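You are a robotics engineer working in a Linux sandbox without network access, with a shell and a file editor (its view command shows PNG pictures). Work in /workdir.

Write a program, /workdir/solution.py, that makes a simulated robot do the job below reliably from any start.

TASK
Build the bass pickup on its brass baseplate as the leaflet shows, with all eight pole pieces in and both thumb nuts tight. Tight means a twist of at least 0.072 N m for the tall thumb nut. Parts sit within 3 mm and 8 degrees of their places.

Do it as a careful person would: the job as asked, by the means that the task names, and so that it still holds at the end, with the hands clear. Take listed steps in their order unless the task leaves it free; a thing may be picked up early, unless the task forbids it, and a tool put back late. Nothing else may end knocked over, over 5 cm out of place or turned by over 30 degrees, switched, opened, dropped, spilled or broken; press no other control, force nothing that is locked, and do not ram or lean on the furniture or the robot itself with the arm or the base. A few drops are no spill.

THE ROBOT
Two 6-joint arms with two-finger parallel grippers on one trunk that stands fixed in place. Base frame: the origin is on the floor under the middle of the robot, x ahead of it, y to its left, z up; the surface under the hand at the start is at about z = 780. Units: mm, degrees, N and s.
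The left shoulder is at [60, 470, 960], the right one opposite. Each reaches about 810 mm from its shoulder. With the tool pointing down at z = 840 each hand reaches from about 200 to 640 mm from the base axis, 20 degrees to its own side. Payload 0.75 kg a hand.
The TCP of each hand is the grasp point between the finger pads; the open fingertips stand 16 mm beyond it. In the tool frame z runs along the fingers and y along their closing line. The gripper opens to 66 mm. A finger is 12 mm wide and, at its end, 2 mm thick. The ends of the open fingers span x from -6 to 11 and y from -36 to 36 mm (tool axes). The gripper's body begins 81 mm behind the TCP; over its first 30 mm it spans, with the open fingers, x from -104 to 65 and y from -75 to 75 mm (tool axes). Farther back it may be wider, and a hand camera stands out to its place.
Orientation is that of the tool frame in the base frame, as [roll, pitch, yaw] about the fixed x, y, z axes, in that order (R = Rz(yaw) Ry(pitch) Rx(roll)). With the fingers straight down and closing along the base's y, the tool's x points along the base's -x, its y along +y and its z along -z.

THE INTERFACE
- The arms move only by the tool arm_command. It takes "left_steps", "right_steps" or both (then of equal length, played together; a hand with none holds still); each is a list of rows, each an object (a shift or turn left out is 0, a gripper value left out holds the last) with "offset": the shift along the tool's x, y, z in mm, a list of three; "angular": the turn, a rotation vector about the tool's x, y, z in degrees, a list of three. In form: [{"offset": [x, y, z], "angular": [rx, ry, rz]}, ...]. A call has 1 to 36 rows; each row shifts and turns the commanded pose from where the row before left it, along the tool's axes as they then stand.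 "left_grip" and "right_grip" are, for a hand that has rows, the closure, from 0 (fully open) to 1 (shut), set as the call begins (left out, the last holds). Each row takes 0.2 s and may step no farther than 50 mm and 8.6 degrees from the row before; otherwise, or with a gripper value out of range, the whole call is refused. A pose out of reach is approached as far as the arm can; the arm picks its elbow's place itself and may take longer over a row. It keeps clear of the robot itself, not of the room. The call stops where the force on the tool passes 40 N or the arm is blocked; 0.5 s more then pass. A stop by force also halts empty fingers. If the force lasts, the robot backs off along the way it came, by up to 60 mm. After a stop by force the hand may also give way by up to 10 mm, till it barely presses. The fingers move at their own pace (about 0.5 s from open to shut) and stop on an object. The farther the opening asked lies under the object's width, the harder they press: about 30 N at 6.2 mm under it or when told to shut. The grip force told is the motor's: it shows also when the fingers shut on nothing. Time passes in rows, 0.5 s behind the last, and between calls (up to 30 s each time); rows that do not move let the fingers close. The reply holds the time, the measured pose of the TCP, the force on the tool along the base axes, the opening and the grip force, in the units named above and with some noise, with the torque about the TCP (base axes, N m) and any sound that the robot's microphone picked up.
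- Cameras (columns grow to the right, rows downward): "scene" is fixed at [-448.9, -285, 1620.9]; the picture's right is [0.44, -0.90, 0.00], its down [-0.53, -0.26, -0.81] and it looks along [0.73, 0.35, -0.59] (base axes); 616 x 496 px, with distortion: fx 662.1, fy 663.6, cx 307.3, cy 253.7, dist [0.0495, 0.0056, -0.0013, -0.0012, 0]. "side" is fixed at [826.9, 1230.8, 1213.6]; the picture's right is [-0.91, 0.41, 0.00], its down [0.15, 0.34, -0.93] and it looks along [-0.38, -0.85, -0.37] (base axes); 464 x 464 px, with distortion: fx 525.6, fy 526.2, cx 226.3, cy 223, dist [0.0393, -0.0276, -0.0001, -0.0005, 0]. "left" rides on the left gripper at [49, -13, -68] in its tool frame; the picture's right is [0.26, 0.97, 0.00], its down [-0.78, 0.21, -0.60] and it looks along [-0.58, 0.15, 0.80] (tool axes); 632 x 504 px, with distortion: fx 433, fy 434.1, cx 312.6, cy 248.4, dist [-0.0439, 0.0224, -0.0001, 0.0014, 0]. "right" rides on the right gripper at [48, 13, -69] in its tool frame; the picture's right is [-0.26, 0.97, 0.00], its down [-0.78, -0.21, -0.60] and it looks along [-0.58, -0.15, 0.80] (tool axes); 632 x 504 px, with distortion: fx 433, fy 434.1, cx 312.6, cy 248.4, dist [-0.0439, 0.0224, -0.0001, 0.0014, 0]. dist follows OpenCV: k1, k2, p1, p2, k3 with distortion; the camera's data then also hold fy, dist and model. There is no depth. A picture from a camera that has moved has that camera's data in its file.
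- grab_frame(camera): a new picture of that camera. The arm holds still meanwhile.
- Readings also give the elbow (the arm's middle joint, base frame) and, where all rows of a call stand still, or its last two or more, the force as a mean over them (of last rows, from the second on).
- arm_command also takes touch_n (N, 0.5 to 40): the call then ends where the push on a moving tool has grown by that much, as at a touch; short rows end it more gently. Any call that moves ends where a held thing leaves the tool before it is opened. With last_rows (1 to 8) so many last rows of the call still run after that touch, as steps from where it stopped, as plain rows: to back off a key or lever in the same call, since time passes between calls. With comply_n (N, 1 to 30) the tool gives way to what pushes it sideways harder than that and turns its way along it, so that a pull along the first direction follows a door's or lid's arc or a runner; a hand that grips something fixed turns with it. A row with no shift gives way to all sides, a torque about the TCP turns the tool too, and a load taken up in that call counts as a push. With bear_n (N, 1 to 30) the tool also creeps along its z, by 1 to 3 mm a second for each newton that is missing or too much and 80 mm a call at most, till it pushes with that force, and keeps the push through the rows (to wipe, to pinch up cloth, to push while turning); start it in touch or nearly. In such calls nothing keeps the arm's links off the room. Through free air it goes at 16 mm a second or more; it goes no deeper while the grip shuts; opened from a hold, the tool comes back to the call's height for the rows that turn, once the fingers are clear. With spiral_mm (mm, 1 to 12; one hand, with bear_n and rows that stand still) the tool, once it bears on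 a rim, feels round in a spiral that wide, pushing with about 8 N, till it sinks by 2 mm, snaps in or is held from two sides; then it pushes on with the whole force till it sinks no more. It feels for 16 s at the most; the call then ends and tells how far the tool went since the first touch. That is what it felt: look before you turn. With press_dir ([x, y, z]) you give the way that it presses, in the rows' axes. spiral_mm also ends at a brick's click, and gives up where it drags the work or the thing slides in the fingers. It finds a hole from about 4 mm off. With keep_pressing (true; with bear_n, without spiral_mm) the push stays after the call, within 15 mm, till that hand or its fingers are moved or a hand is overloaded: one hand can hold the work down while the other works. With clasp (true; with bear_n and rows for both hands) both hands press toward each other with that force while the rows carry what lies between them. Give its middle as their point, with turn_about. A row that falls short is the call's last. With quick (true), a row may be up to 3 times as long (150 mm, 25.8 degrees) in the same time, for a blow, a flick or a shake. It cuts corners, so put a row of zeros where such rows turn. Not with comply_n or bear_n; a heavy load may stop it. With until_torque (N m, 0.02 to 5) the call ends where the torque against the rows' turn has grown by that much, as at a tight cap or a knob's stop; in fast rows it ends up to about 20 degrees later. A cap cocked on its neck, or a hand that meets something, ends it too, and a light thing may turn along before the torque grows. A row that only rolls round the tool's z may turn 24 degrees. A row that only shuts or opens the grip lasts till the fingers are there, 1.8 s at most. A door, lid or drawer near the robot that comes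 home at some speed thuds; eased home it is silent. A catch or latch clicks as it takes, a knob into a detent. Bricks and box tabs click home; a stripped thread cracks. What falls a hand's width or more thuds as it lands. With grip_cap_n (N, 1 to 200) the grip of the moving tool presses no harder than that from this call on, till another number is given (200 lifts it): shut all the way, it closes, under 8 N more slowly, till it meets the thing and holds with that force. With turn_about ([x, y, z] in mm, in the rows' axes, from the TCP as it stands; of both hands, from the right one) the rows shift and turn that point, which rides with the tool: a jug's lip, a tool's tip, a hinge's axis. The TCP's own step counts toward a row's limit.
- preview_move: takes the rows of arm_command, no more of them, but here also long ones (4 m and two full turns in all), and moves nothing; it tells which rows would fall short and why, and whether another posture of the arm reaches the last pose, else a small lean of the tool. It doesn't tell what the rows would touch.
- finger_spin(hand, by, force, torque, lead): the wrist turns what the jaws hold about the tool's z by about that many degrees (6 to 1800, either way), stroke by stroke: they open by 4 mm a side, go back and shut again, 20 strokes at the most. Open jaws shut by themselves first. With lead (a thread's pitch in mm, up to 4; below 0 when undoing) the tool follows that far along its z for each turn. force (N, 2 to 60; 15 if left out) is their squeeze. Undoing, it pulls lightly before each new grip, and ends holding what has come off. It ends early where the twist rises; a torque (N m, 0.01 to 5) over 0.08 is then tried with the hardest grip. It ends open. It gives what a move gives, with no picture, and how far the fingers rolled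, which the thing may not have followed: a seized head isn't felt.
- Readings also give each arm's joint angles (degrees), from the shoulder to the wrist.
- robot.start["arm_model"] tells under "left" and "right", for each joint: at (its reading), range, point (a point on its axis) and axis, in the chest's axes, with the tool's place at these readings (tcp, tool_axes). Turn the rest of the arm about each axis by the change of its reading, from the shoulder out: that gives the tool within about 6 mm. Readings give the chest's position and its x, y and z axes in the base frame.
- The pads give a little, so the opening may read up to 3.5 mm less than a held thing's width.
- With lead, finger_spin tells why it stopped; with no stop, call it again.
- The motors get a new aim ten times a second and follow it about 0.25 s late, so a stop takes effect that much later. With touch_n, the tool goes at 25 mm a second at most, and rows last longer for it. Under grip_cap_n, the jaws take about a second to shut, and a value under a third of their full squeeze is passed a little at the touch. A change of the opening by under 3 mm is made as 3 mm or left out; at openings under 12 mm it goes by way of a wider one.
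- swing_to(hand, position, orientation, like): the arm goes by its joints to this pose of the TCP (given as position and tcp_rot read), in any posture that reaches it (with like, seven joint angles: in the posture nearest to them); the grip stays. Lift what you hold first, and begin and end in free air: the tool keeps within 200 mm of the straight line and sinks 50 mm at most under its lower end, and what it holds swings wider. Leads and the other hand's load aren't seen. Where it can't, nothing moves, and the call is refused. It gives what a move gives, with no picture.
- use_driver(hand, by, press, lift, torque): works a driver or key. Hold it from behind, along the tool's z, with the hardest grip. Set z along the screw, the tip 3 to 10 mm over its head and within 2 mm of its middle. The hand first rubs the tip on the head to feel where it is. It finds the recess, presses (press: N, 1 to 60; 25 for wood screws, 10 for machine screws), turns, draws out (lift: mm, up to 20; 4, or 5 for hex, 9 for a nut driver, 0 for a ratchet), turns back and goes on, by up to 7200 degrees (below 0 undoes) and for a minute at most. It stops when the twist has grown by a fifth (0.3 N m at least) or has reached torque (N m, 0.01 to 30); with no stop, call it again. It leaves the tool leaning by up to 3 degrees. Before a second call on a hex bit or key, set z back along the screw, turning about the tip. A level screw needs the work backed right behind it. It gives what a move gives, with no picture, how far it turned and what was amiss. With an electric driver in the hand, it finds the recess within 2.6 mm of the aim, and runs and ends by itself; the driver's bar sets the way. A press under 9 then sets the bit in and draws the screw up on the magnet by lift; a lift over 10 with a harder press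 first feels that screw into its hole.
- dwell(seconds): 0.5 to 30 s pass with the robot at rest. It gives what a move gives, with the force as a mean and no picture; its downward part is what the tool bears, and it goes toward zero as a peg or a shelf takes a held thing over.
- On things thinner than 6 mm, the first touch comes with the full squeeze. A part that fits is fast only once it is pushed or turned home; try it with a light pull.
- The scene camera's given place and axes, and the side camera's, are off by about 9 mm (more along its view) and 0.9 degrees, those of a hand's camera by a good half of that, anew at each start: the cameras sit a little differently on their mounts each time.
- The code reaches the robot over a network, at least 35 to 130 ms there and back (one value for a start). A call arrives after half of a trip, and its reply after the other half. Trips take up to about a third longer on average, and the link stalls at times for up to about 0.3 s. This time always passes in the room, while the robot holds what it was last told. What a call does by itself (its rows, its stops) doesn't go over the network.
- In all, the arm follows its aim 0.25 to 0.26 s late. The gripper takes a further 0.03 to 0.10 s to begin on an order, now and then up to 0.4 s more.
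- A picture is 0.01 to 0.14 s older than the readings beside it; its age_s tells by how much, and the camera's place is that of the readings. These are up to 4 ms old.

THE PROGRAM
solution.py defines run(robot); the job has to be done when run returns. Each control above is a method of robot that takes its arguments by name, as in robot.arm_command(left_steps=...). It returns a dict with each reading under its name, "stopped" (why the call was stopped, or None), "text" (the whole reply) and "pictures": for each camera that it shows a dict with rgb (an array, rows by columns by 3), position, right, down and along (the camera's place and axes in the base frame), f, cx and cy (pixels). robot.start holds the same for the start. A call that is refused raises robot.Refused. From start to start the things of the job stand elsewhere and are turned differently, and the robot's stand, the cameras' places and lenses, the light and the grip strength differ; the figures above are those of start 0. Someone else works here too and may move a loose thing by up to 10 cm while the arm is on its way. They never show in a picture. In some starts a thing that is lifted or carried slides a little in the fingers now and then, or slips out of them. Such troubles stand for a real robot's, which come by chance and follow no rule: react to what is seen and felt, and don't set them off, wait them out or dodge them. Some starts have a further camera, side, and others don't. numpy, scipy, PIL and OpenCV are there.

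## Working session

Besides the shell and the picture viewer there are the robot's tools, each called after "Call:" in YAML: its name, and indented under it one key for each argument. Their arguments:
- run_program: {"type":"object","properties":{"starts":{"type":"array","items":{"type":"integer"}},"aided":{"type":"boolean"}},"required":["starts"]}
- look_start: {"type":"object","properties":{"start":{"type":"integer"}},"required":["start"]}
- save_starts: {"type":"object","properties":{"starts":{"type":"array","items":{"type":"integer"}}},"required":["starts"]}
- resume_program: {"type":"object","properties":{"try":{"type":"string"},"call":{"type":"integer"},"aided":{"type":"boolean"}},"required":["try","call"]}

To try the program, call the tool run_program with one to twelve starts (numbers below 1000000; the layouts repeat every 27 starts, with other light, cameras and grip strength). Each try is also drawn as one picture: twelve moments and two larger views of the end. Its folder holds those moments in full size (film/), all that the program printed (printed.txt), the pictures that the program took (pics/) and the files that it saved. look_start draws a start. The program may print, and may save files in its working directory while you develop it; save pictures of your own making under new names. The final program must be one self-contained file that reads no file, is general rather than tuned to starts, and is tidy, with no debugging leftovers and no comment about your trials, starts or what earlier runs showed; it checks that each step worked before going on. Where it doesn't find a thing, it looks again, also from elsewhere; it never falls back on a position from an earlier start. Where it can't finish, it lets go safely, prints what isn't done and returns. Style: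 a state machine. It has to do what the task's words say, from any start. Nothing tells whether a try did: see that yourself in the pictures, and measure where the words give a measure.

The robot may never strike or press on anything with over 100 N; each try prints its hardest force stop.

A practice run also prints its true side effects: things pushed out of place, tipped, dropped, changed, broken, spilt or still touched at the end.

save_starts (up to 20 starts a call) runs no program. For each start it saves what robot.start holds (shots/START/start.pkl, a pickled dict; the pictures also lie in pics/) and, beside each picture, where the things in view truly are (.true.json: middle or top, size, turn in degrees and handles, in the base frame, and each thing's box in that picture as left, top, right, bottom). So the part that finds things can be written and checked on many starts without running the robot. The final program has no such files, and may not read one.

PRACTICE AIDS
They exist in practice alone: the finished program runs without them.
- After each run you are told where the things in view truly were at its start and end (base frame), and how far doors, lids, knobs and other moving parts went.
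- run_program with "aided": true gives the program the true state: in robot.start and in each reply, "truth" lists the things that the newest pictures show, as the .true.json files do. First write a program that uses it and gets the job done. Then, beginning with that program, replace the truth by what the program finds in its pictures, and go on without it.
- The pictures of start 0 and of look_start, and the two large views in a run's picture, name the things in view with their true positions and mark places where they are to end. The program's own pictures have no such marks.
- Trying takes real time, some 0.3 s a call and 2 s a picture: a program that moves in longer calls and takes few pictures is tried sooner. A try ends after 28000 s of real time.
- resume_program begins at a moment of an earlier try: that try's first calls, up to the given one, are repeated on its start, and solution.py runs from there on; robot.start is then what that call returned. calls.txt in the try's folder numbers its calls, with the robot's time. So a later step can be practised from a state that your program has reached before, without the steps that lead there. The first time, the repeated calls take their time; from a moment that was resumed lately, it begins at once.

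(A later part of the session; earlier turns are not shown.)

```bash
cd /workdir && cat src/4_arm.py
```

```text
# ---------------------------------------------------------------- arms

ELBOW, FOREARM, TOOL = np.array([59.55, 0.0, 300.0]), 300.0, 199.7
LOWEST, HIGHEST = np.array([-150, -95, 27, -165, 12, -170]), np.array([150, 66, 170, 165, 121, 170])
DOWN = np.diag([-1.0, 1.0, -1.0])

# The joints' softness: masses (kg) at elbow, wrist and tool; degrees of sag and of play, fixed and per N m.
MASSES = np.array([0.819, 0.828, 0.343])
SAG, PLAY, PLAY_UNDER_LOAD = np.array([[0, 0.165, 0.11, 1.1, 0.85, 0], [0.2, 0, 0, 0.13, 0.17, 0.17], [0, 0.115, 0.11, 0, 0, 0]])

# What calibration finds, and how large it usually is: the joints' zeros, the place of the
# shoulder relative to the bench, the place of the camera on the hand.
ERROR_SIZES = np.array([0.7, 0.7, 0.7, 2, 2, 2, 20, 20, 4, 0.4, 0.4, 0.7, 3.5, 3.5, 3.5, 0.8, 0.8, 0.8])
UNMODELLED = np.diag(np.repeat([0.25, 0.06], 3) ** 2)

# The least that waist, shoulder and elbow must turn (degrees per mm of a run-up) for friction to hold steady.
LEAST_RATES = np.array([0.028, 0.03, 0.07])
STILL, ROLL = np.zeros(6), np.eye(6)[5]


def links(q):
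    """Elbow, wrist and tool pose in the shoulder's frame."""
    upper = turn(Z, q[..., 0]) @ turn(Y, q[..., 1])
    fore = upper @ turn(Y, q[..., 2] - 90)
    hand = fore @ turn(X, q[..., 3]) @ turn(Y, q[..., 4]) @ turn(X, q[..., 5]) @ turn(Y, 90)
    elbow = upper @ ELBOW
    wrist = elbow + FOREARM * fore[..., 0]
    return elbow, wrist, pose(hand, wrist + TOOL * hand[..., 2])


def forward(q):
    return links(q)[2]


def backward(T):
    """Joint angles for tool poses in the shoulder's frame, elbow up; nan where there are none."""
    x, y, z = np.moveaxis(T[..., :3, 3] - TOOL * T[..., :3, 2], -1, 0)
    upper, bend, span = np.linalg.norm(ELBOW), np.arctan2(ELBOW[0], ELBOW[2]), np.sqrt(x * x + y * y + z * z)
    with np.errstate(invalid="ignore"):
        rise = np.arctan2(z, np.hypot(x, y)) + np.arccos((upper ** 2 + span ** 2 - FOREARM ** 2) / (2 * upper * span))
        fold = np.arccos((span ** 2 - upper ** 2 - FOREARM ** 2) / (2 * upper * FOREARM))
    waist, shoulder, elbow = np.degrees([np.arctan2(y, x), np.pi / 2 - rise - bend, fold + bend])
    M = turn(Y, 90 - shoulder - elbow) @ turn(Z, -waist) @ T[..., :3, :3] @ turn(Y, -90)
    wrist = np.degrees([np.arctan2(M[..., 1, 0], -M[..., 2, 0]), np.arccos(np.clip(M[..., 0, 0], -1, 1)),
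                        np.arctan2(M[..., 0, 1], M[..., 0, 2])])
    return np.stack([waist, shoulder, elbow, *wrist], -1)


def within_limits(q, margin=0.0):
    return ((q >= LOWEST + margin) & (q <= HIGHEST - margin)).all(-1)


def line(A, B, n):
    """n poses evenly spaced from A to B."""
    return np.array([nudge(A, part * difference(A, B)) for part in np.linspace(0, 1, n)])


def slopes(poses, x):
    """How the poses made by a function of x change with each element of x."""
    here = poses(x)
    return np.stack([difference(here, poses(x + step)) for step in 1e-3 * np.eye(len(x))], -1) * 1e3


def lag(q, ways):
    """How far weight and friction leave the joints from their commands when they move these ways (1, 0 or -1)."""
    elbow, wrist, tool = links(np.vstack([q, q + 0.01 * np.eye(6)]))
    energy = np.c_[elbow[:, 2], wrist[:, 2], tool[:, 2, 3]] @ MASSES * 9.81e-3
    torque = (energy[0] - energy[1:]) / np.radians(0.01)
    return SAG * torque - ways * (PLAY + PLAY_UNDER_LOAD * np.abs(torque))


class Arm:
    """One arm: its calibration against the bench, and moves that allow for its joints' friction."""

    def __init__(self, robot, hand, origin):
        self.robot, self.hand = robot, hand
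        self.side = {"left": -1, "right": 1}[hand]
        self.signs = np.array([self.side, 1, 1, self.side, 1, self.side])
        self.shoulder = shift(60, -470 * self.side, 960)
        self.anchor, self.engaged = shift(*-origin) @ self.shoulder, np.eye(3)
        along = unit(np.array([-48, -12.8 * self.side, 66.8]))
        right = unit(np.cross(along, Z))
        self.nominal_mount = pose(np.c_[right, np.cross(along, right), along], (48, 12.8 * self.side, -69.1))
        self.errors, self.covariance, self.sightings = np.zeros(18), np.diag(ERROR_SIZES ** 2), []
        self.trim, self.first_view = np.eye(4), View(robot.start["pictures"][hand])
        self.read(robot.start)
        self.lose_aim()

    def read(self, reply):
        """Takes the joint angles from a reply, refined by the tool pose that it tells."""
        def reading(name):
            return np.array(reply[f"{self.hand}_{name}"], float)

        q = reading("joint angles")[[0, 1, 3, 4, 5, 6]] * self.signs
        told = pose(Rotation.from_euler("xyz", reading("tcp_rot"), degrees=True).as_matrix(), reading("position"))
        weights = np.repeat([0.3, 0.9], 3)
        system = np.vstack([slopes(forward, q) * weights[:, None], np.eye(6)])
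        miss = np.r_[difference(self.shoulder @ forward(q), told) * weights, np.zeros(6)]
        self.q = q + np.linalg.lstsq(system, miss, rcond=None)[0]
        self.gap, self.reply = float(reading("finger_gap")), reply

    # Where the arm truly is.

    def base(self, errors=None):
        errors = self.errors if errors is None else errors
        return nudge(self.anchor, errors[6:12])

    @property
    def mount(self):
        return nudge(self.nominal_mount, self.errors[12:])

    def tool(self, q=None):
        return self.trim @ self.base() @ forward((self.q if q is None else q) + self.errors[:6])

    def joints(self, T):
        return backward(inverse(self.trim @ self.base()) @ T) - self.errors[:6]

    def cameras(self, q, errors):
        """Poses of the camera in the bench frame or, where q is nan, on the tool."""
        tools = self.base(errors) @ forward(np.nan_to_num(q) + errors[:6])
        return np.where(np.isnan(q[..., :1, None]), np.eye(4), tools) @ nudge(self.nominal_mount, errors[12:])

    def doubt(self, q, slack):
        """Covariance of the camera's pose, if the board may have slid by about slack."""
        J = slopes(lambda errors: self.cameras(q, errors), self.errors)
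        slid = slack * slopes(lambda x: nudge(np.eye(4), x * [1, 1, 0, 0, 0, 0.15]) @ self.cameras(q, self.errors), np.zeros(6))
        return J @ self.covariance @ J.T + slid @ slid.T + UNMODELLED

    def calibrate(self):
        q, seen, weights = map(np.array, zip(*self.sightings))
        prior = np.diag(ERROR_SIZES ** -2.0)
        for damping in (1e-4, 0.01, 0.05):
            miss, J = difference(self.cameras(q, self.errors), seen), slopes(lambda e: self.cameras(q, e), self.errors)
            trust = 1 / (1 + damping * np.einsum("ni,nij,nj->n", miss, weights, miss))
            weighted = np.swapaxes(J, 1, 2) @ weights * trust[:, None, None]
            self.covariance = np.linalg.inv(prior + (weighted @ J).sum(0))
            self.errors = self.errors + self.covariance @ ((weighted @ miss[..., None]).sum(0)[:, 0] - prior @ self.errors)

    def locate(self, view, shape, others=(), slack=0.0):
        """Sets a view's pose from the calibration and a fixed shape that it shows; gives the sighting, if any."""
        view.T, view.mount, doubt = self.cameras(view.q, self.errors), self.mount, self.doubt(view.q, slack)
        margin = 1 + 2 * np.sqrt(self.covariance.diagonal()[12:15].max())
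        trace = view.trace(shape, np.eye(4), others, margin=margin)
        view.share = 0
        if len(trace) < 20:
            return None
        levers = view.leverage(trace, view.eye)
        reach = 3 * np.sqrt(((levers @ doubt) * levers).sum(1).mean())
        guesses = [np.eye(4)] + (bench_guesses(view, 2 * int(min(reach, 100) / 2 + 5)) if reach > 9 and shape is BENCH else [])
        reaches = [r for r in (16, 10, 6) if r < 1.5 * reach] + [4, 2.5, 2]
        prior = np.linalg.inv(doubt)
        fit = max((fit_pose([view], shape, T, prior, reaches, others, np.eye(4), view.eye, margin) for T in guesses),
                  key=lambda f: f.merit)
        view.share = fit.met / (fit.seen + 5)
        if fit.share < 0.5 or fit.met < 20:
            return None
        expected, view.T = view.T, inverse(fit.T) @ view.T
        information = fit.information + 1e-3 * prior
        alone = nudge(view.T, np.linalg.solve(information, prior @ difference(expected, view.T)))
        return view.q, alone, np.linalg.inv(np.linalg.inv(information) + UNMODELLED)

    def foresee(self, q):
        """A view with the pose that the camera would have at these joint angles, the fingers open."""
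        view = copy.copy(self.first_view)
        view.T, view.mount, view.fingers = self.cameras(q, self.errors), self.mount, OPEN_FINGERS
        return view

    def picture(self):
        view = View(self.robot.grab_frame(camera=self.hand)["pictures"][self.hand])
        view.q, view.arm, view.fingers = self.q, self, finger_hulls(self.gap)
        return view

    def learn(self, view, sighting):
        """Improves the calibration by a sighting, and trims it to agree with this latest view."""
        if sighting:
            self.sightings.append(sighting)
            self.calibrate()
        view.mount, self.trim = self.mount, view.T @ inverse(self.cameras(self.q, self.errors))
        note("view", view, sighting is not None)  #dev

    def slide(self, motion):
        """Allows for a motion of the room relative to the board."""
        self.anchor = motion @ self.anchor
        self.sightings = [(q, seen if np.isnan(q[0]) else motion @ seen, weight) for q, seen, weight in self.sightings]

    def find_fingers(self, views):
        """Learns where the camera is on the hand from pictures that all show the open fingers."""
        view = copy.copy(views[0])
        view.image = np.percentile([v.image for v in views], 70, axis=0).astype(np.float32)
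        view.q, view.fingers = np.full(6, np.nan), []
        sighting = self.locate(view, finger_shape(FULL_GAP))
        if sighting:
            self.sightings.append(sighting)
            self.calibrate()
        return sighting is not None

    # Moves. The aim is the commanded pose in the shoulder's frame; it is only guessed after a stop or a push.

    def lose_aim(self):
        self.aim, self.guessed = forward(self.q), True

    def take_aim(self):
        """If the aim is only guessed, tells the arm to stay where it is. This is done in free air."""
        if self.guessed:
            self.aim = forward(self.q - lag(self.q, STILL))
            T = self.shoulder @ self.aim
            self.read(self.robot.swing_to(hand=self.hand, position=T[:3, 3].tolist(),
                                          orientation=Rotation.from_matrix(T[:3, :3]).as_euler("xyz", degrees=True).tolist(),
                                          like=np.insert(backward(self.aim) * self.signs, 2, 0).tolist()))
            self.guessed = False

    def steps_to(self, aims):
        """The rows that lead through commanded poses, one for each or more where they lie far apart."""
        reached, steps = self.aim, []
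        for aim in aims:
            step = difference(reached, aim)
            for goal in line(reached, aim, int(max(np.linalg.norm(step[:3]) / 48, np.linalg.norm(step[3:]) / 8.4)) + 2)[1:]:
                step = difference(np.eye(4), inverse(reached) @ goal)
                steps.append(np.r_[step[:3].round(1), step[3:].round(2)])
                reached = reached @ nudge(np.eye(4), steps[-1])
        return steps

    def play(self, steps, gap=None, **options):
        """Plays rows. Tells whether they all ran."""
        if gap is not None:
            options[f"{self.hand}_grip"] = float(np.clip(1 - gap / FULL_GAP, 0, 1))
        for some in (steps[first:first + 36] for first in range(0, len(steps), 36)):
            rows = [{"offset": step[:3].tolist(), "angular": step[3:].tolist()} for step in some]
            self.read(self.robot.arm_command(**{f"{self.hand}_steps": rows}, **options))
            if self.reply["stopped"] or "bear_n" in options:
                self.lose_aim()
                return not self.reply["stopped"]
            for step in some:
                self.aim = self.aim @ nudge(np.eye(4), step)
        note("sent", self)  #dev
        return True

    def send(self, aims, **options):
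        if not self.play(self.steps_to(aims), **options):
            raise Setback(f"the {self.hand} arm was stopped: {self.reply['stopped']}")

    def follow(self, path, pace=40.0, **options):
        """Goes through closely spaced joint angles at about pace mm a row, easing in and out."""
        behind = np.nan_to_num(self.q - backward(self.aim))
        poses = forward(path)
        steps = difference(poses[:-1], poses[1:])
        lengths = np.maximum(np.linalg.norm(steps[:, :3], axis=1) / pace, np.linalg.norm(steps[:, 3:], axis=1) / min(7.8, pace / 2))
        gone = np.r_[0, np.cumsum(lengths + 1e-6)]
        strides = np.r_[0.5, np.ones(int(np.ceil(max(gone[-1] - 1.3, 0)))), 0.55, 0.25]
        knots = np.stack([np.interp(np.cumsum(strides) / strides.sum() * gone[-1], gone, column) for column in path.T], 1)
        ways, before, commands = np.zeros(6), self.q, []
        for knot in knots:
            moving = np.abs(knot - before) > 0.03
            ways, before = np.where(moving, np.sign(knot - before), ways), np.where(moving, knot, before)
            if not commands:
                commands.append(self.q - 0.8 * lag(self.q, ways) - 0.2 * behind)
            commands.append(knot - lag(knot, ways))
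        self.send(forward(np.array(commands)), **options)
        note("move", self, path[-1], ways, pace)  #dev

    def through(self, poses, pace=12.0, **options):
        """Goes from pose to pose in straight lines."""
        corners = [self.tool(), *poses]
        path = self.joints(np.vstack([corners[:1]] + [line(a, b, 7)[1:] for a, b in zip(corners, corners[1:])]))
        if not np.isfinite(path).all():
            raise Setback(f"the {self.hand} arm cannot reach along its way")
        self.follow(path, pace, **options)

    def glide(self, shifts):
        """Shifts the aim by each of these vectors (bench axes, from where it is) without turning it."""
        self.send(pose(self.aim[:3, :3], self.aim[:3, 3] + np.array(shifts) @ self.base()[:3, :3]))

    def misses(self, T, points):
        """From where points of the tool are to where they are at pose T."""
        return carry(T, points) - carry(self.tool(), points)

    def engage(self, T, way, side):
        """Chooses which way the big joints are to turn on a run-up along way, and gives its slanted direction."""
        q = self.joints(T)
        levers = self.base()[:3, :3] @ (links(q + 0.01 * np.eye(6)[:3])[1] - links(q)[1]).T * 100
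        signs = np.array(list(itertools.product((-1, 1), repeat=3)))
        leads = (signs * np.maximum(signs * np.linalg.solve(levers, way), LEAST_RATES)) @ levers.T
        leads /= np.maximum(leads @ way, 0.1)[:, None]
        best = (np.linalg.norm(leads - way, axis=1) + 0.3 * (leads - way) @ unit(side)).argmin()
        self.engaged = levers * signs[best]
        return leads[best]

    def advance(self, T, way, points=PINCH[None]):
        """Makes and gives a short step along way to pose T, in which no big joint has to turn back."""
        weights = np.eye(3) - 0.6 * np.outer(way, way)
        step = self.engaged @ nnls(weights @ self.engaged, weights @ self.misses(T, points).mean(0))[0]
        self.glide([step])
        return step

    def home(self, T, way, tolerance, side, points=PINCH[None], tries=4):
        """Brings points of the tool to where they are at pose T, coming along way and, if free to, a little from side.

        The joints follow small corrections only while they keep turning the same way, so these are
        made during a run-up. That is repeated if it ends too far off.
        """
        if not within_limits(self.joints(T), -2):
            raise Setback(f"the {self.hand} arm cannot reach its goal")
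        self.take_aim()
        lead, handle, bias = self.engage(T, way, side), shift(*points.mean(0)), np.zeros(6)
        for attempt in range(tries):
            stages = [shift(*-back * lead) @ T for back in (21, 14, 7.5, 4.5, 2, 0)]
            self.through([nudge(stage @ handle, bias) @ inverse(handle) for stage in stages[:3]], 9)
            bias += 0.7 * difference(self.tool() @ handle, stages[2] @ handle)
            for stage in stages[3:]:
                self.advance(stage, way, points)
            off = np.linalg.norm(np.cross(self.misses(T, points), way), axis=1).max()
            note("home", self, T, way, points, lead, off)  #dev
            if self.misses(T, points).mean(0) @ way > 4.5:
                raise Setback(f"something is in the way of the {self.hand} hand")
            if off < tolerance * (1 + attempt / 4):
                break

    def rise(self, height, way=Z):
        self.through([shift(*height * way) @ self.tool()])

    def feel(self, width):
        """Presses down and feels round for a hole."""
        self.play([STILL, STILL], bear_n=6, spiral_mm=width, press_dir=(-self.tool()[2, :3]).round(3).tolist())

    def grip(self, gap):
        self.send([self.aim], gap=gap)

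    def roll(self, degrees, pace, gap, aims=(), **options):
        """Sets the jaws, moves to the aims and rolls the tool about its axis at pace degrees a row."""
        n = 1 + int(abs(degrees) / pace)
        return self.play([STILL, *self.steps_to(aims), *[ROLL * round(degrees / n, 2)] * n], gap, **options)

    def twist(self, degrees):
        """Rolls the tool a little and gives the torque that then resists."""
        self.play([ROLL * degrees, STILL, STILL])
        return -np.dot(self.reply[f"{self.hand}_wrist_torque"], self.tool()[:3, 2])
```

```bash
cd /workdir && cat dev/f.sh; echo; cat dev/tr.py; echo; cat dev/tb.py; echo; cat dev/n1.py; ls runs/019_start7 | head -30
```

```text
#!/bin/bash
grep -v " view \| move pace\|== \(choose\|take\|carry\|release\|inspect\|insert\)\|plan 1\|-> \(left\|right\) joints allow[^|]*$" $1 | sed 's/left joints allow[^|]*|//; s/right joints allow[^|]*|//; s/array//g; s/  */ /g; s/the commanded pose is now the measured one//; s/, .\(left\|right\)_grip.: [0-9.]*//; s/arm_command//' | cut -c1-${2:-200}

exec(open('dev/load.py').read())
# truth near the plate at given calls: run call call ...
run=sys.argv[1].replace('s','_start'); O,_=things(int(run.split('start')[1])%27 if int(run.split('start')[1])>39 else int(run.split('start')[1]))
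TR=[e for e in getlog(run) if e[0]=='truth']
for c in map(int,sys.argv[2:]):
    e=min(TR,key=lambda e:abs(e[1]-c)); print(e[1],*['%s%s y%.0f t%.0f |'%(t['name'].split()[-1][:3]+t['name'][:2],(np.array(t['centre'])-O).astype(int).tolist(),t['yaw'],t['tilt']) for t in e[2] if abs(t['centre'][0]-O[0])<45 and abs(t['centre'][1]-O[1])<85])

exec(open('dev/load.py').read())
# changes of the baseplate and the board over a run
for a in sys.argv[1:]:
    run=a.replace('s','_start'); O,_=things(int(run.split('start')[1])%27 if int(run.split('start')[1])>39 else int(run.split('start')[1])); last={}; out=[]
    for e in getlog(run):
        if e[0]!='truth': continue
        for t in e[2]:
            if 'baseplate' in t['name'] or 'board' in t['name'] and 'work' in t['name']:
                s=np.r_[np.array(t['centre'])-O,t['yaw'],t['tilt']]; n=t['name'][-5:]
                if n not in last or np.abs(s-last[n]).max()>1.5: out.append('%d:%s%s'%(e[1],n,s.astype(int).tolist())); last[n]=s
    print(a,*out)

exec(open('dev/load.py').read())
run=sys.argv[1].replace('s','_start'); a,b=map(int,sys.argv[2:4])
for e in getlog(run):
    if e[0]=='sent' and a<=e[1]<=b:
        _,c,h,aim,q,T,gap,F=e; cmd=backward(aim)
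        print(c,'q',q.round(1),'err',(q-cmd).round(2),'mid',lag(q,STILL)[:5].round(2),'tip',carry(T,AXLE[None])[0].round(1),'cmdz %.1f'%aim[2,3])
calls.txt
film
film.png
log.pkl
log.txt
pics
printed.txt
solution.py
```

```bash
cd /workdir && dev/f.sh runs/019_start7/log.txt 200 | awk -F'[][]' '$2>=745 && $2<=872'
```

```text
[746] 1220s stroke 1 total 1504 [-0.4 0.03 -0.47] F[0.4 0.7 0. ] gap 22.0 g 0.1 truth (([ 4., -79., 811.]), -126.0, 0)
[747] 1222s  {'until_torque': 0.1} -> stops so far: 1, the hardest at 105 N
[748] 1224s stroke 1 total 1569 [-0.07 -0.08 -0.84] F[-0.1 2.7 0.7] gap 22.0 g 0.2
[749] 1225s  {'until_torque': 0.1} -> stops so far: 1, the hardest at 105 N
[750] 1227s stroke 1 total 1634 [ 0.16 0.23 -0.4 ] F[ 3.8 -5. -0.2] gap 22.0 g 0.1
[751] 1229s  {'until_torque': 0.1} -> stops so far: 1, the hardest at 105 N
[752] 1230s stroke 1 total 1700 [ 0.07 0.38 -0.81] F[-1. 2.3 0.6] gap 22.0 g 0.1
[753] 1232s  {'until_torque': 0.1} -> stops so far: 1, the hardest at 105 N
[754] 1234s stroke 1 total 1765 [-0.32 -0.05 -0.59] F[-3. 5.2 -0.7] gap 22.0 g 0.1
[755] 1236s  {'until_torque': 0.1} -> stops so far: 1, the hardest at 105 N
[756] 1237s stroke 1 total 1831 [0.06 0.27 0.44] F[ 5.3 -6.2 0.3] gap 21.5 g 0.1
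[757] 1239s  {'until_torque': 0.1} -> stops so far: 1, the hardest at 105 N
[759] 1241s stroke 1 total 1896 [ 0.81 -0.66 0.58] F[-1. 1.6 -0.1] gap 22.0 g 0.0 truth (([ 4., -79., 811.]), -154.0, 0)
[760] 1242s  {'until_torque': 0.1} -> stops so far: 1, the hardest at 105 N
[761] 1244s stroke 1 total 1961 [ 0.04 -0.77 -0.02] F[-2.1 3. 0.4] gap 22.0 g 0.0
[762] 1246s  {'until_torque': 0.1} -> stops so far: 1, the hardest at 105 N
[763] 1249s stroke 1 total 2027 [-0.04 0.11 -0.11] F[ 3.8 -4.5 0.2] gap 22.0 g 0.2
[764] 1250s  {'until_torque': 0.1} -> stops so far: 1, the hardest at 105 N
[765] 1252s stroke 1 total 2092 [ 0.37 0.1 -0.27] F[-2.2 3.1 -0.7] gap 21.8 g 0.1
[766] 1254s  {'until_torque': 0.1} -> stops so far: 1, the hardest at 105 N
[767] 1255s stroke 1 total 2158 [-0.04 0.55 -0.17] F[ 3.5 -4.9 0.7] gap 22.0 g 0.1
[768] 1258s  {'until_torque': 0.1} -> stops so far: 1, the hardest at 105 N
[769] 1259s stroke 1 total 2222 [ 1.26 0.42 -0.19] F[-0.6 0.6 0.1] gap 22.0 g 0.1
[770] 1261s  {'until_torque': 0.1} -> stops so far: 1, the hardest at 105 N | stopped in row 4 (left hand): the torque grew by the amount asked; 
[770] 1261s == let_go
[772] 1264s == align
[772] 1264s strokes right 48 lean 12 [ 0.06 -64.91 809.34]
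[773] 1265s route 0.2 2.0 21 21
[774] 1269s route 0.2 0.0 21 21
[780] 1279s home [ 0.28 -0.41 0.83] [-0.08 0.25 -0.25] lead [-0.24 0.15 0. ] off 0.49
[784] 1282s == tighten
[787] 1285s stroke 3 total 2253 [2.05 0.69 0.76] F[-5. -7.6 5.2] gap 16.5 g 33.0 twist 0.04
[788] 1286s stroke 7 total 2253 [1.55 0.5 1.2 ] F[6.2 9.4 5.8] gap 16.5 g 33.1 twist 0.15
[789] 1288s stroke 11 total 2253 [1.31 0.46 1.65] F[3.6 3.7 9.1] gap 16.5 g 33.4 twist 0.19
[790] 1289s stroke 15 total 2253 [1.28 0.65 1.69] F[-6.3 -8.8 3.4] gap 16.5 g 32.8 twist 0.10
[791] 1290s stroke 19 total 2253 [1.17 0.65 1.78] F[-5.2 -9.1 -0.2] gap 16.5 g 32.8 twist 0.18
[792] 1291s stroke 23 total 2253 [0.88 0.49 1.94] F[3.4 3. 4.4] gap 16.5 g 32.9 twist 0.13
[793] 1292s stroke 27 total 2253 [0.69 0.61 2.19] F[1.2 0.8 1.1] gap 16.5 g 33.5 twist 0.16
[794] 1293s stroke 31 total 2253 [0.32 0.64 2.71] F[-1.4 -3.9 -0.1] gap 16.8 g 33.0 twist 0.09
[795] 1295s stroke 35 total 2253 [-0.01 0.54 3.05] F[-0.5 -1.3 4.1] gap 16.8 g 32.7 twist 0.08
[796] 1296s stroke 39 total 2253 [-0.36 0.92 3.4 ] F[3.1 4. 4.3] gap 16.8 g 32.8 twist 0.07
[797] 1297s stroke 44 total 2253 [-0.96 1.18 3.62] F[2.2 2.5 5.2] gap 16.8 g 33.5 twist -0.00
[798] 1298s stroke 48 total 2253 [-1.12 1.62 3.76] F[5.9 8.6 5. ] gap 16.8 g 32.8 twist 0.02
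[801] 1302s stroke 5 total 2300 [0.44 1.42 3.21] F[-0.7 -2.4 5.6] gap 16.8 g 33.2 twist -0.06
[802] 1303s stroke 9 total 2300 [0.68 0.93 2.99] F[2.9 2.5 4.8] gap 16.2 g 33.3 twist -0.07
[803] 1304s stroke 12 total 2300 [0.57 0.71 3.16] F[-1.2 -2.5 4.1] gap 15.9 g 33.1 twist -0.02
[804] 1306s stroke 16 total 2300 [-0.07 0.43 4.11] F[5. 8. 6.] gap 15.9 g 33.2 twist 0.09
[805] 1307s stroke 19 total 2300 [0.24 0.83 4.09] F[4. 4.7 4.8] gap 15.9 g 33.4 twist 0.15
[806] 1308s stroke 23 total 2300 [0.16 0.83 4.41] F[4.8 7. 3.5] gap 15.9 g 33.1 twist 0.18
[807] 1309s stroke 27 total 2300 [-0.04 0.97 4.57] F[-1.5 -1.8 5.6] gap 15.9 g 33.0 twist 0.19
[807] 1309s tight True 2327 0.173
[807] 1309s == let_go
[809] 1313s plan 2 12.8
[809] 1313s == approach thumb nut [-71.9 -9.76 801.22] left seat None lean 0 open 16.8/28.8 cpu 226
[809] 1313s route 0.2 0.0 21 21
[810] 1320s route 0.2 2.0 21 21
[812] 1326s seen thumb nut [-71.9 -9.76 801.22] [ 0.19 0.28 -0.07] 0 deg 0.81/98
[816] 1330s home [ 0.36 -0.11 -0.55] [0.02 0.05 0.06] lead [-0.2 -0.05 0. ] off 0.38
[820] 1334s take [ 0.57 -0.66 0.38 -0.24 -0.06 0.04] F[-0.6 1.7 3. ] gap 29.0 g 0.1
[823] 1337s held thumb nut [-0.3 0.16 -0.85 0.05 -0.17 0.33] 0.93/59 F[ 0.6 0.1 -6.2] gap 15.7 g 32.9
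[823] 1337s put seat None [-86.58 36.18 800.98] up [0. 1. 0.] lean 0 open 28.7 drop 0.0
[823] 1337s route 0.2 0.0 21 21
[825] 1341s held thumb nut [-0.01 0.01 0.04 -0.02 0.05 0.09] 0.97/59 F[ 5.7 -7.4 -2.5] gap 15.7 g 32.6
[825] 1341s == set_down
[829] 1345s home [-0.59 -0.04 0.34] [ 0.06 0.2 -0.1 ] lead [-0.2 -0.02 0. ] off 0.59
[830] 1346s down 1.7 [-0.49 0.04 -1.69 0.07 0.22 -0.15] F[ 1.1 -1.6 3.8] gap 15.7 g 33.2
[831] 1347s down 0.2 [-0.35 -0.14 -0.21 0.07 0.17 -0.23] F[ 1.6 -0.2 5.9] gap 15.7 g 33.6
[834] 1350s seen thumb nut [-80. 45. 800.98] [ 0.19 0.43 -0.04] 0 deg 0.91/97
[834] 1350s == approach thumb nut [-79.81 45.43 800.94] left seat 1 lean 47 open 16.8/28.8 cpu 228
[834] 1350s route 0.2 4.0 21 14
[836] 1354s seen thumb nut [-79.81 45.43 800.94] [-0.25 -0.02 -0.03] 0 deg 0.98/82
[840] 1358s home [-0.58 0.96 0.02] [ 0.09 -0.09 0.11] lead [-0.01 0.03 -0.01] off 1.10
[844] 1362s take [-0.48 0.18 0.15 0. -0.18 -0.03] F[ 1.7 -0.3 3.7] gap 28.7 g 0.0
[847] 1365s held thumb nut [ 0.04 0.18 -0.54 -0.05 0.2 -0.12] 0.92/59 F[-0.2 0.2 -6.9] gap 16.5 g 33.2
[847] 1365s put seat 1 [ 0. 64. 803.3] up [0. 0. 1.] lean 44 open 29.5 drop 0.0
[847] 1365s route 0.2 4.0 21 21
[849] 1370s held thumb nut [-0.07 -0.01 0.09 -0.03 0.06 -0.04] 0.86/59 F[-4.7 7.4 0.6] gap 16.5 g 32.9
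[853] 1374s home [ 1.07 -1.5 0.5 ] [-0.62 -0.11 -0.06] lead [-0.23 -0.04 0. ] off 1.85
[857] 1379s home [-0. -0.54 -0.13] [-0.28 -0.25 -0.12] lead [-0.23 -0.04 0. ] off 0.54
[858] 1380s down 6.9 [ 0.11 -0.37 -6.85 -0.3 0.06 -0.4 ] F[-1.3 0.9 8.1] gap 15.7 g 32.9
[860] 1387s  {'bear_n': 6, 'spiral_mm': 2.5, 'press_dir': [-0.694, 0.001, 0.72]} -> the left tool went since the first touch: [-6.5, 2.1, -6.5] | stops so far: 1, the hardest at 105 N | stopped in row
[861] 1387s held thumb nut [ 0.3 -0.04 0.28 -0.13 -0.59 -0.11] 0.81/57 F[ 1.2 -2.1 1.4] gap 15.7 g 33.1
[861] 1387s felt 0.6 [ 6.73 -2.76 -0.56 -0.15 0.66 -0.84] F[ 1.2 -2.1 1.4] gap 15.7 g 33.1
[864] 1390s seated thumb nut 1 [-0.26 -0.2 -0.09 -0.19 0.24 -0. ] 0.21/82 first 0.21 truth (([-19., 50., 804.]), -85.0, 91)
[865] 1393s route 0.2 0.0 21 21
[867] 1396s route 0.2 0.0 21 21
[869] 1401s seated thumb nut 1 [-0.83 0.17 -0.08 -0.04 -0.42 -0. ] 0.25/168 first 0.25 truth (([-19., 50., 804.]), -85.0, 91)
[869] 1401s PRINT a thumb nut is not where it should be
[869] 1401s == search
[869] 1401s route 0.2 0.0 21 21
[871] 1405s route 0.2 0.0 21 21
```

```bash
cd /workdir && export OPENBLAS_NUM_THREADS=1; python dev/tr.py 019s7 759 775 812 823 836 849 861 864; python dev/tb.py 019s7 019s10 019s9 019s18; cat dev/h2.py; ls runs/019_start7/pics | tail -80 | head -10
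```

```text
759 magba[11, -1, 798] y-90 t0 | coipi[-12, 0, 808] y-90 t0 | magba[-12, -1, 798] y-90 t0 | coipi[11, 0, 808] y-90 t0 | piepo[11, -28, 812] y-94 t0 | piepo[-12, 9, 812] y108 t0 | piepo[-12, 28, 812] y121 t0 | piepo[11, 10, 812] y17 t0 | piepo[11, 28, 812] y25 t0 | piepo[-12, -28, 812] y157 t0 | piepo[-12, -9, 812] y154 t0 | piepo[11, -9, 812] y-74 t0 | covpi[-1, 1, 807] y90 t0 | nutta[-1, -64, 811] y-154 t0 | baspi[0, 0, 800] y-90 t0 |
776 magba[11, -1, 798] y-90 t0 | coipi[-12, 0, 808] y-90 t0 | magba[-12, -1, 798] y-90 t0 | coipi[11, 0, 808] y-90 t0 | piepo[10, -28, 812] y-94 t0 | piepo[-12, 9, 812] y107 t0 | piepo[-12, 28, 812] y121 t0 | piepo[11, 10, 812] y17 t0 | piepo[11, 28, 812] y25 t0 | piepo[-12, -28, 812] y157 t0 | piepo[-12, -9, 812] y154 t0 | piepo[10, -9, 812] y-75 t0 | covpi[-1, 1, 807] y90 t0 | nutta[-1, -64, 810] y-120 t0 | baspi[0, 0, 800] y-90 t0 |
812 magba[14, -3, 801] y-93 t4 | coipi[-9, -1, 809] y-93 t4 | magba[-8, -2, 800] y-93 t4 | coipi[14, -2, 811] y-93 t4 | piepo[12, -30, 814] y-97 t4 | piepo[-9, 8, 813] y105 t4 | piepo[-8, 28, 813] y118 t4 | piepo[14, 8, 814] y14 t4 | piepo[15, 27, 814] y22 t4 | piepo[-11, -29, 813] y154 t4 | piepo[-10, -10, 813] y152 t4 | piepo[13, -11, 814] y-77 t4 | covpi[2, 0, 808] y87 t4 | nutta[0, -65, 812] y-153 t4 | boapi[-21, -1, 789] y-90 t0 |
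823 magba[15, -3, 801] y-92 t4 | coipi[-9, -1, 809] y-92 t4 | magba[-8, -2, 799] y-92 t4 | coipi[14, -1, 811] y-92 t4 | piepo[12, -30, 814] y-96 t4 | piepo[-9, 8, 813] y106 t4 | piepo[-8, 28, 813] y119 t4 | piepo[14, 8, 814] y15 t4 | piepo[15, 27, 814] y23 t4 | piepo[-10, -29, 813] y155 t4 | piepo[-10, -10, 813] y152 t4 | piepo[13, -11, 814] y-77 t4 | covpi[3, 0, 808] y88 t4 | nutta[0, -65, 812] y-152 t4 | boapi[-21, -1, 789] y-90 t0 |
836 magba[15, -2, 801] y-92 t4 | coipi[-9, -1, 809] y-92 t4 | magba[-8, -2, 799] y-92 t4 | coipi[14, -1, 811] y-92 t4 | piepo[12, -30, 814] y-96 t4 | piepo[-9, 8, 813] y106 t4 | piepo[-8, 28, 813] y119 t4 | piepo[14, 8, 814] y15 t4 | piepo[15, 27, 814] y23 t4 | piepo[-10, -29, 813] y155 t4 | piepo[-10, -10, 813] y153 t4 | piepo[13, -11, 814] y-76 t4 | covpi[3, 0, 808] y88 t4 | nutta[1, -65, 812] y-152 t4 | baspi[4, -1, 802] y-92 t4 |
849 magba[15, -2, 801] y-92 t3 | coipi[-9, -1, 809] y-92 t3 | magba[-8, -2, 799] y-92 t3 | coipi[14, -1, 811] y-92 t3 | piepo[12, -30, 814] y-96 t3 | piepo[-9, 8, 813] y106 t4 | piepo[-8, 28, 813] y119 t4 | piepo[14, 8, 814] y15 t3 | piepo[15, 27, 814] y23 t3 | piepo[-10, -29, 813] y155 t4 | piepo[-10, -10, 813] y153 t4 | piepo[13, -11, 814] y-76 t4 | covpi[3, 0, 808] y88 t3 | nutta[-2, 65, 859] y-78 t0 | nutta[1, -65, 812] y-152 t3 | baspi[4, -1, 802] y-92 t3 |
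861 magba[15, -2, 801] y-92 t3 | coipi[-9, -1, 809] y-92 t3 | magba[-8, -2, 799] y-92 t3 | coipi[14, -1, 811] y-92 t3 | piepo[13, -30, 814] y-96 t3 | piepo[-9, 9, 813] y106 t4 | piepo[-8, 28, 813] y119 t4 | piepo[14, 8, 814] y15 t3 | piepo[15, 27, 814] y23 t3 | piepo[-10, -29, 813] y155 t4 | piepo[-10, -10, 813] y153 t4 | piepo[13, -11, 814] y-76 t4 | covpi[3, 0, 808] y88 t3 | nutta[-7, 67, 814] y-67 t2 | nutta[1, -65, 811] y-152 t3 | baspi[4, -1, 802] y-92 t3 |
864 magba[15, -2, 801] y-92 t3 | coipi[-9, -1, 809] y-92 t3 | magba[-8, -2, 799] y-92 t3 | coipi[14, -1, 811] y-92 t3 | piepo[13, -30, 814] y-96 t3 | piepo[-9, 9, 813] y106 t3 | piepo[-8, 28, 813] y119 t3 | piepo[14, 8, 814] y15 t3 | piepo[15, 27, 814] y23 t3 | piepo[-10, -29, 813] y155 t3 | piepo[-9, -10, 813] y153 t3 | piepo[13, -11, 814] y-76 t3 | covpi[3, 0, 808] y88 t3 | nutta[-24, 65, 804] y-85 t91 | nutta[1, -65, 811] y-151 t3 | baspi[4, -1, 802] y-92 t3 |
019s7 7:plate[0, 0, 800, -90, 0] 20:board[-20, 0, 789, -90, 0] 836:plate[4, -1, 802, -92, 4] 1295:plate[6, -1, 802, -92, 4] 1503:board[-20, -2, 789, -90, 0]
019s10 7:board[-20, 0, 789, -90, 0] 9:plate[0, 0, 800, -90, 0] 854:plate[21, -6, 803, -109, 0] 1044:plate[23, -7, 803, -110, 0]
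019s9 9:board[-20, 0, 789, -90, 0] 11:plate[0, 0, 800, -90, 0] 739:plate[1, -1, 802, -91, 3] 775:plate[0, -1, 800, -90, 0] 989:plate[1, 1, 800, -90, 0]
019s18 11:plate[0, 0, 800, -90, 0] 15:board[-20, 0, 789, -90, 0]
exec(open('dev/load.py').read())
KIND={k.name:k for k in ORDER}
ims=[]
for a in sys.argv[1:]:
    run,cs=a.split(':'); run=run.replace('s','_start')
    V={e[1]:e[2] for e in getlog(run) if e[0]=='view'}; H={e[1]:e for e in getlog(run) if e[0] in('held','seen')}
    for c in map(int,cs.split(',')):
        v=getview(run,V[c]); e=H[c]; k=KIND[e[2].replace(' slid','')]
        T=v.T@inverse(v.mount)@e[4] if e[0]=='held' else e[4]
        r=int(1.5*k.radius*v.focal[0]/v.depth(k.centre(T)))+4
        ims+=[draw(v,[],150/r,(k.centre(T),r))[:298,:298],draw(v,[(k.shape,T)],150/r,(k.centre(T),r))[:298,:298]]
mont(ims,6,'v/a.png',298)
728_right.json
728_right.png
731_right.json
731_right.png
735_left.json
735_left.png
756_left.json
756_left.png
769_left.json
769_left.png
```

```bash
cd /workdir && dev/f.sh runs/019_start10/log.txt 200 | awk -F'[][]' '$2>=700 && $2<=880' | grep -v "route\|until_torque': 0.1} -> *$" | awk '!/stroke [0-9]+ total/ || NR%4==0 || /twist/' | cut -c1-190
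```

```text
[700] 993s == align
[700] 993s strokes left 72.0 lean 9 [ -0.97 -67.81 815.83]
[706] 1000s home [ 0.96 -0.97 1.08] [-0.13 -0.13 0.14] lead [0.21 0.19 0. ] off 1.37
[710] 1004s home [ 0.18 -0.44 1.12] [-0.04 0. 0.03] lead [0.21 0.19 0. ] off 0.47
[714] 1007s == run_down
[719] 1016s stroke 1 total 2212 [-0.14 -0.33 -0.61] F[ 7.5 -8.2 -0.3] gap 22.1 g 0.0
[722] 1022s  {'until_torque': 0.1} -> stopped in row 4 (left hand): the torque grew by the amount asked; 
[722] 1022s == let_go
[724] 1025s == align
[724] 1025s strokes right 48 lean 18 [ 0.15 -65.14 809.25]
[732] 1042s home [0.86 1.69 1.68] [ 0.38 -0.33 0.13] lead [-0.22 0.18 0. ] off 1.90
[736] 1046s home [-0.62 -0.08 0.09] [0.19 0.09 0.02] lead [-0.22 0.18 0. ] off 0.62
[740] 1049s == tighten
[743] 1053s stroke 5 total 2299 [-0.5 2.16 4.84] F[ 7.1 10. 7.3] gap 17.8 g 33.0 twist -0.14
[744] 1054s stroke 8 total 2299 [-0.47 2.5 4.81] F[2.8 3.1 6.5] gap 16.9 g 32.4 twist -0.02
[745] 1055s stroke 12 total 2299 [-0.54 2.56 4.81] F[3.7 3. 5. ] gap 16.6 g 33.3 twist 0.03
[746] 1056s stroke 16 total 2299 [-0.52 2.54 4.8 ] F[2.4 1.1 3.3] gap 16.5 g 32.8 twist -0.02
[747] 1057s stroke 20 total 2299 [-0.41 2.56 4.83] F[4.8 3.5 3.9] gap 16.3 g 32.7 twist 0.04
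[748] 1058s stroke 24 total 2299 [-0.36 2.42 5.02] F[5.8 7.7 4.7] gap 16.3 g 33.0 twist -0.01
[749] 1060s stroke 28 total 2299 [-0.31 2.42 5.12] F[1.7 1.2 2.1] gap 16.2 g 32.9 twist 0.00
[750] 1061s stroke 32 total 2299 [-0.02 2.51 5.21] F[-5. -8.2 1. ] gap 16.1 g 33.5 twist 0.07
[751] 1062s stroke 36 total 2299 [-0.09 2.29 5.58] F[6.4 8.1 3.5] gap 16.1 g 33.3 twist 0.02
[752] 1063s stroke 40 total 2299 [-0.04 2.29 5.78] F[-4.7 -8.3 0.4] gap 15.9 g 32.8 twist 0.06
[753] 1064s stroke 44 total 2299 [0.72 2.49 6.07] F[ -7.7 -10. -0.1] gap 15.8 g 33.4 twist 0.04
[754] 1066s stroke 48 total 2299 [0.74 2.4 6.36] F[2.9 3.6 3.2] gap 15.8 g 33.0 twist -0.04
[754] 1066s tight False 2347 0.051
[754] 1066s == let_go
[756] 1069s == align
[756] 1069s strokes left 66.0 lean 9 [ -0.19 -67.16 815.85]
[763] 1083s home [-0.15 -1.75 1.99] [-0.1 -0.15 0.25] lead [0.21 0.19 0. ] off 1.76
[767] 1087s home [ 0.28 -0.8 1.35] [-0.3 -0.53 -0.01] lead [0.21 0.19 0. ] off 0.84
[771] 1090s == run_down
[772] 1092s stroke 0 total 2347 [-1.11 -0.11 -0.29] F[ 8.7 -9.2 -0.3] gap 21.8 g 0.0
[773] 1093s  {'until_torque': 0.1} -> stopped in row 4 (left hand): the torque grew by the amount asked; 
[773] 1093s == let_go
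[775] 1096s == align
[775] 1096s strokes right 48 lean 18 [ 0.15 -65.14 809.25]
[783] 1111s home [1.54 0.53 3.53] [ 0.8 -0.6 -0.08] lead [-0.22 0.18 0. ] off 1.63
[787] 1116s home [ 1.57 -0.46 0.06] [-0.04 -0.18 0.03] lead [-0.22 0.18 0. ] off 1.63
[791] 1120s home [1.51 1.31 1.11] [ 0.32 -0.41 0.18] lead [-0.22 0.18 0. ] off 2.00
[795] 1123s == tighten
[798] 1127s stroke 4 total 2356 [ 0.48 -0.67 1.45] F[7. 7.1 7.2] gap 18.4 g 33.5 twist -0.08
[799] 1128s stroke 8 total 2356 [ 1.14 -0.44 0.86] F[-10.5 -11.6 4.8] gap 17.2 g 32.7 twist -0.14
[800] 1129s stroke 12 total 2356 [ 0.73 -0.53 1. ] F[3.7 5.2 7.8] gap 17.1 g 33.4 twist -0.04
[801] 1130s stroke 16 total 2356 [ 0.91 -0.61 0.84] F[1.1 0.7 8.4] gap 16.6 g 32.9 twist -0.02
[802] 1132s stroke 19 total 2356 [ 0.72 -0.67 1. ] F[-2. -2.2 5.4] gap 16.6 g 33.0 twist 0.01
[803] 1133s stroke 24 total 2356 [ 0.54 -0.79 1.21] F[4. 6. 8.6] gap 16.3 g 33.4 twist -0.04
[804] 1134s stroke 28 total 2356 [ 0.37 -0.93 1.28] F[ 2.4 2.5 10. ] gap 16.3 g 32.5 twist -0.03
[805] 1135s stroke 31 total 2356 [ 0.1 -1.02 1.36] F[0.6 0.6 4.5] gap 16.2 g 33.5 twist 0.05
[806] 1136s stroke 36 total 2356 [-0.64 -0.9 1.91] F[1. 1. 4.8] gap 16.3 g 32.6 twist 0.02
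[807] 1137s stroke 39 total 2356 [-0.81 -0.56 1.97] F[3.5 3.9 5.9] gap 16.2 g 33.1 twist 0.03
[808] 1138s stroke 43 total 2356 [-0.33 -0.33 2.05] F[-3.2 -4.8 3.8] gap 16.1 g 33.1 twist 0.10
[809] 1140s stroke 47 total 2356 [-0.43 -0.09 2.3 ] F[-0.3 -2.3 1.9] gap 16.1 g 33.2 twist 0.13
[812] 1144s stroke 4 total 2403 [ 0.09 -1.49 2.42] F[2.7 2.3 5.1] gap 17.7 g 33.1 twist 0.02
[813] 1145s stroke 8 total 2403 [ 0.45 -1.59 2.25] F[-5. -5.3 4. ] gap 17.1 g 32.6 twist 0.05
[814] 1146s stroke 12 total 2403 [ 0.84 -1.64 1.84] F[-6.3 -7.5 4. ] gap 16.6 g 33.9 twist -0.01
[815] 1147s stroke 16 total 2403 [ 0.79 -1.6 1.61] F[ 0.1 -0.5 3.8] gap 16.3 g 33.0 twist -0.00
[816] 1148s stroke 20 total 2403 [ 0.3 -0.86 1.47] F[-6.2 -9.3 1.8] gap 16.2 g 33.3 twist 0.07
[817] 1150s stroke 24 total 2403 [-0.08 -1.22 2.34] F[10.4 11.3 3.8] gap 16.3 g 33.4 twist 0.01
[818] 1151s stroke 28 total 2403 [-0.14 -0.98 2.31] F[1.7 2.4 2.5] gap 16.2 g 32.7 twist 0.05
[819] 1152s stroke 32 total 2403 [-0.26 -0.81 2.43] F[1.7 0.4 4.6] gap 16.1 g 32.9 twist 0.05
[820] 1153s stroke 36 total 2403 [-0.38 -0.31 2.58] F[-6.1 -8.7 1.1] gap 16.1 g 33.2 twist 0.13
[821] 1154s stroke 40 total 2403 [-0.53 -0.05 2.4 ] F[-10.1 -13.6 -1.2] gap 15.9 g 32.9 twist 0.19
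[822] 1156s stroke 43 total 2403 [-1.13 -0.43 2.69] F[4.2 4.5 6.5] gap 16.1 g 32.9 twist 0.13
[823] 1157s stroke 48 total 2403 [-1.4 -0.23 2.57] F[-0.1 -0.5 4.5] gap 16.1 g 33.0 twist 0.20
[823] 1157s tight True 2450 0.176
[823] 1157s == let_go
[825] 1160s == approach thumb nut [-124.11 -24.85 800.92] left seat 1 lean 47 open 16.8/28.8 cpu 151
[828] 1169s seen thumb nut [-124.11 -24.85 800.92] NONE
[828] 1169s PRINT a thumb nut is not where it should be
[828] 1169s == search
[838] 1198s stock {}
[838] 1198s == approach thumb nut [-74.97 44.79 801.03] left seat 1 lean 46 open 16.8/28.8 cpu 159
[841] 1210s seen thumb nut [-74.97 44.79 801.03] [0.18 0.07 0.01] 1 deg 0.93/84
[845] 1214s home [ 0.19 -1.55 1.32] [-0.18 0.3 -0.03] lead [0.02 0.04 0.04] off 0.91
[849] 1218s take [-0.12 0.8 -1.15 -0.04 0.35 -0.06] F[ 6.4 -11.1 -4.1] gap 28.6 g 0.1
[852] 1221s held thumb nut slid [ 0.08 -0.01 -1.33 -0.36 0.16 -0.32] 0.89/56 F[ 1.1 -1.5 -5.5] gap 15.8 g 33.4
[852] 1221s put seat 1 [ 0. 64. 803.3] up [0. 0. 1.] lean 44 open 28.8 drop 0.0
[854] 1226s held thumb nut [-0.24 0.12 0.41 0.07 0.1 0.02] 0.93/55 F[-0.3 -0.8 3. ] gap 15.8 g 32.8
[858] 1231s home [-0.24 0.71 0.39] [ 0.24 -0.06 0.06] lead [-0.24 -0.07 0. ] off 0.75
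[862] 1235s home [ 0.24 -0.18 0.41] [0.21 0.23 0.32] lead [-0.24 -0.07 0. ] off 0.30
[863] 1236s down 2.2 [-0.05 0. -2.18 0.26 0.27 0.36] F[ 0.8 -0.5 3. ] gap 15.8 g 32.4
[864] 1237s down 1.2 [ 0.04 -0.04 -1.21 0.3 0.22 0.33] F[0.9 0.6 2.4] gap 15.8 g 32.6
[865] 1238s down -1.2 [ 0.69 -0.24 1.18 0.22 0.08 0.36] F[-1.2 1.6 2.5] gap 15.8 g 33.2
[868] 1240s seated thumb nut 1 [ 0.12 -0.14 0.04 -0.11 0.15 -0. ] 0.35/84 first 0.35 truth (([ 35., 74., 803.]), 87.0, 0)
[872] 1251s seated thumb nut 1 [-0.41 -0.22 -0.04 0.08 -0.55 -0. ] 0.27/167 first 0.27 truth (([ 35., 74., 803.]), 87.0, 0)
[872] 1251s PRINT a thumb nut is not where it should be
[872] 1251s == search
```

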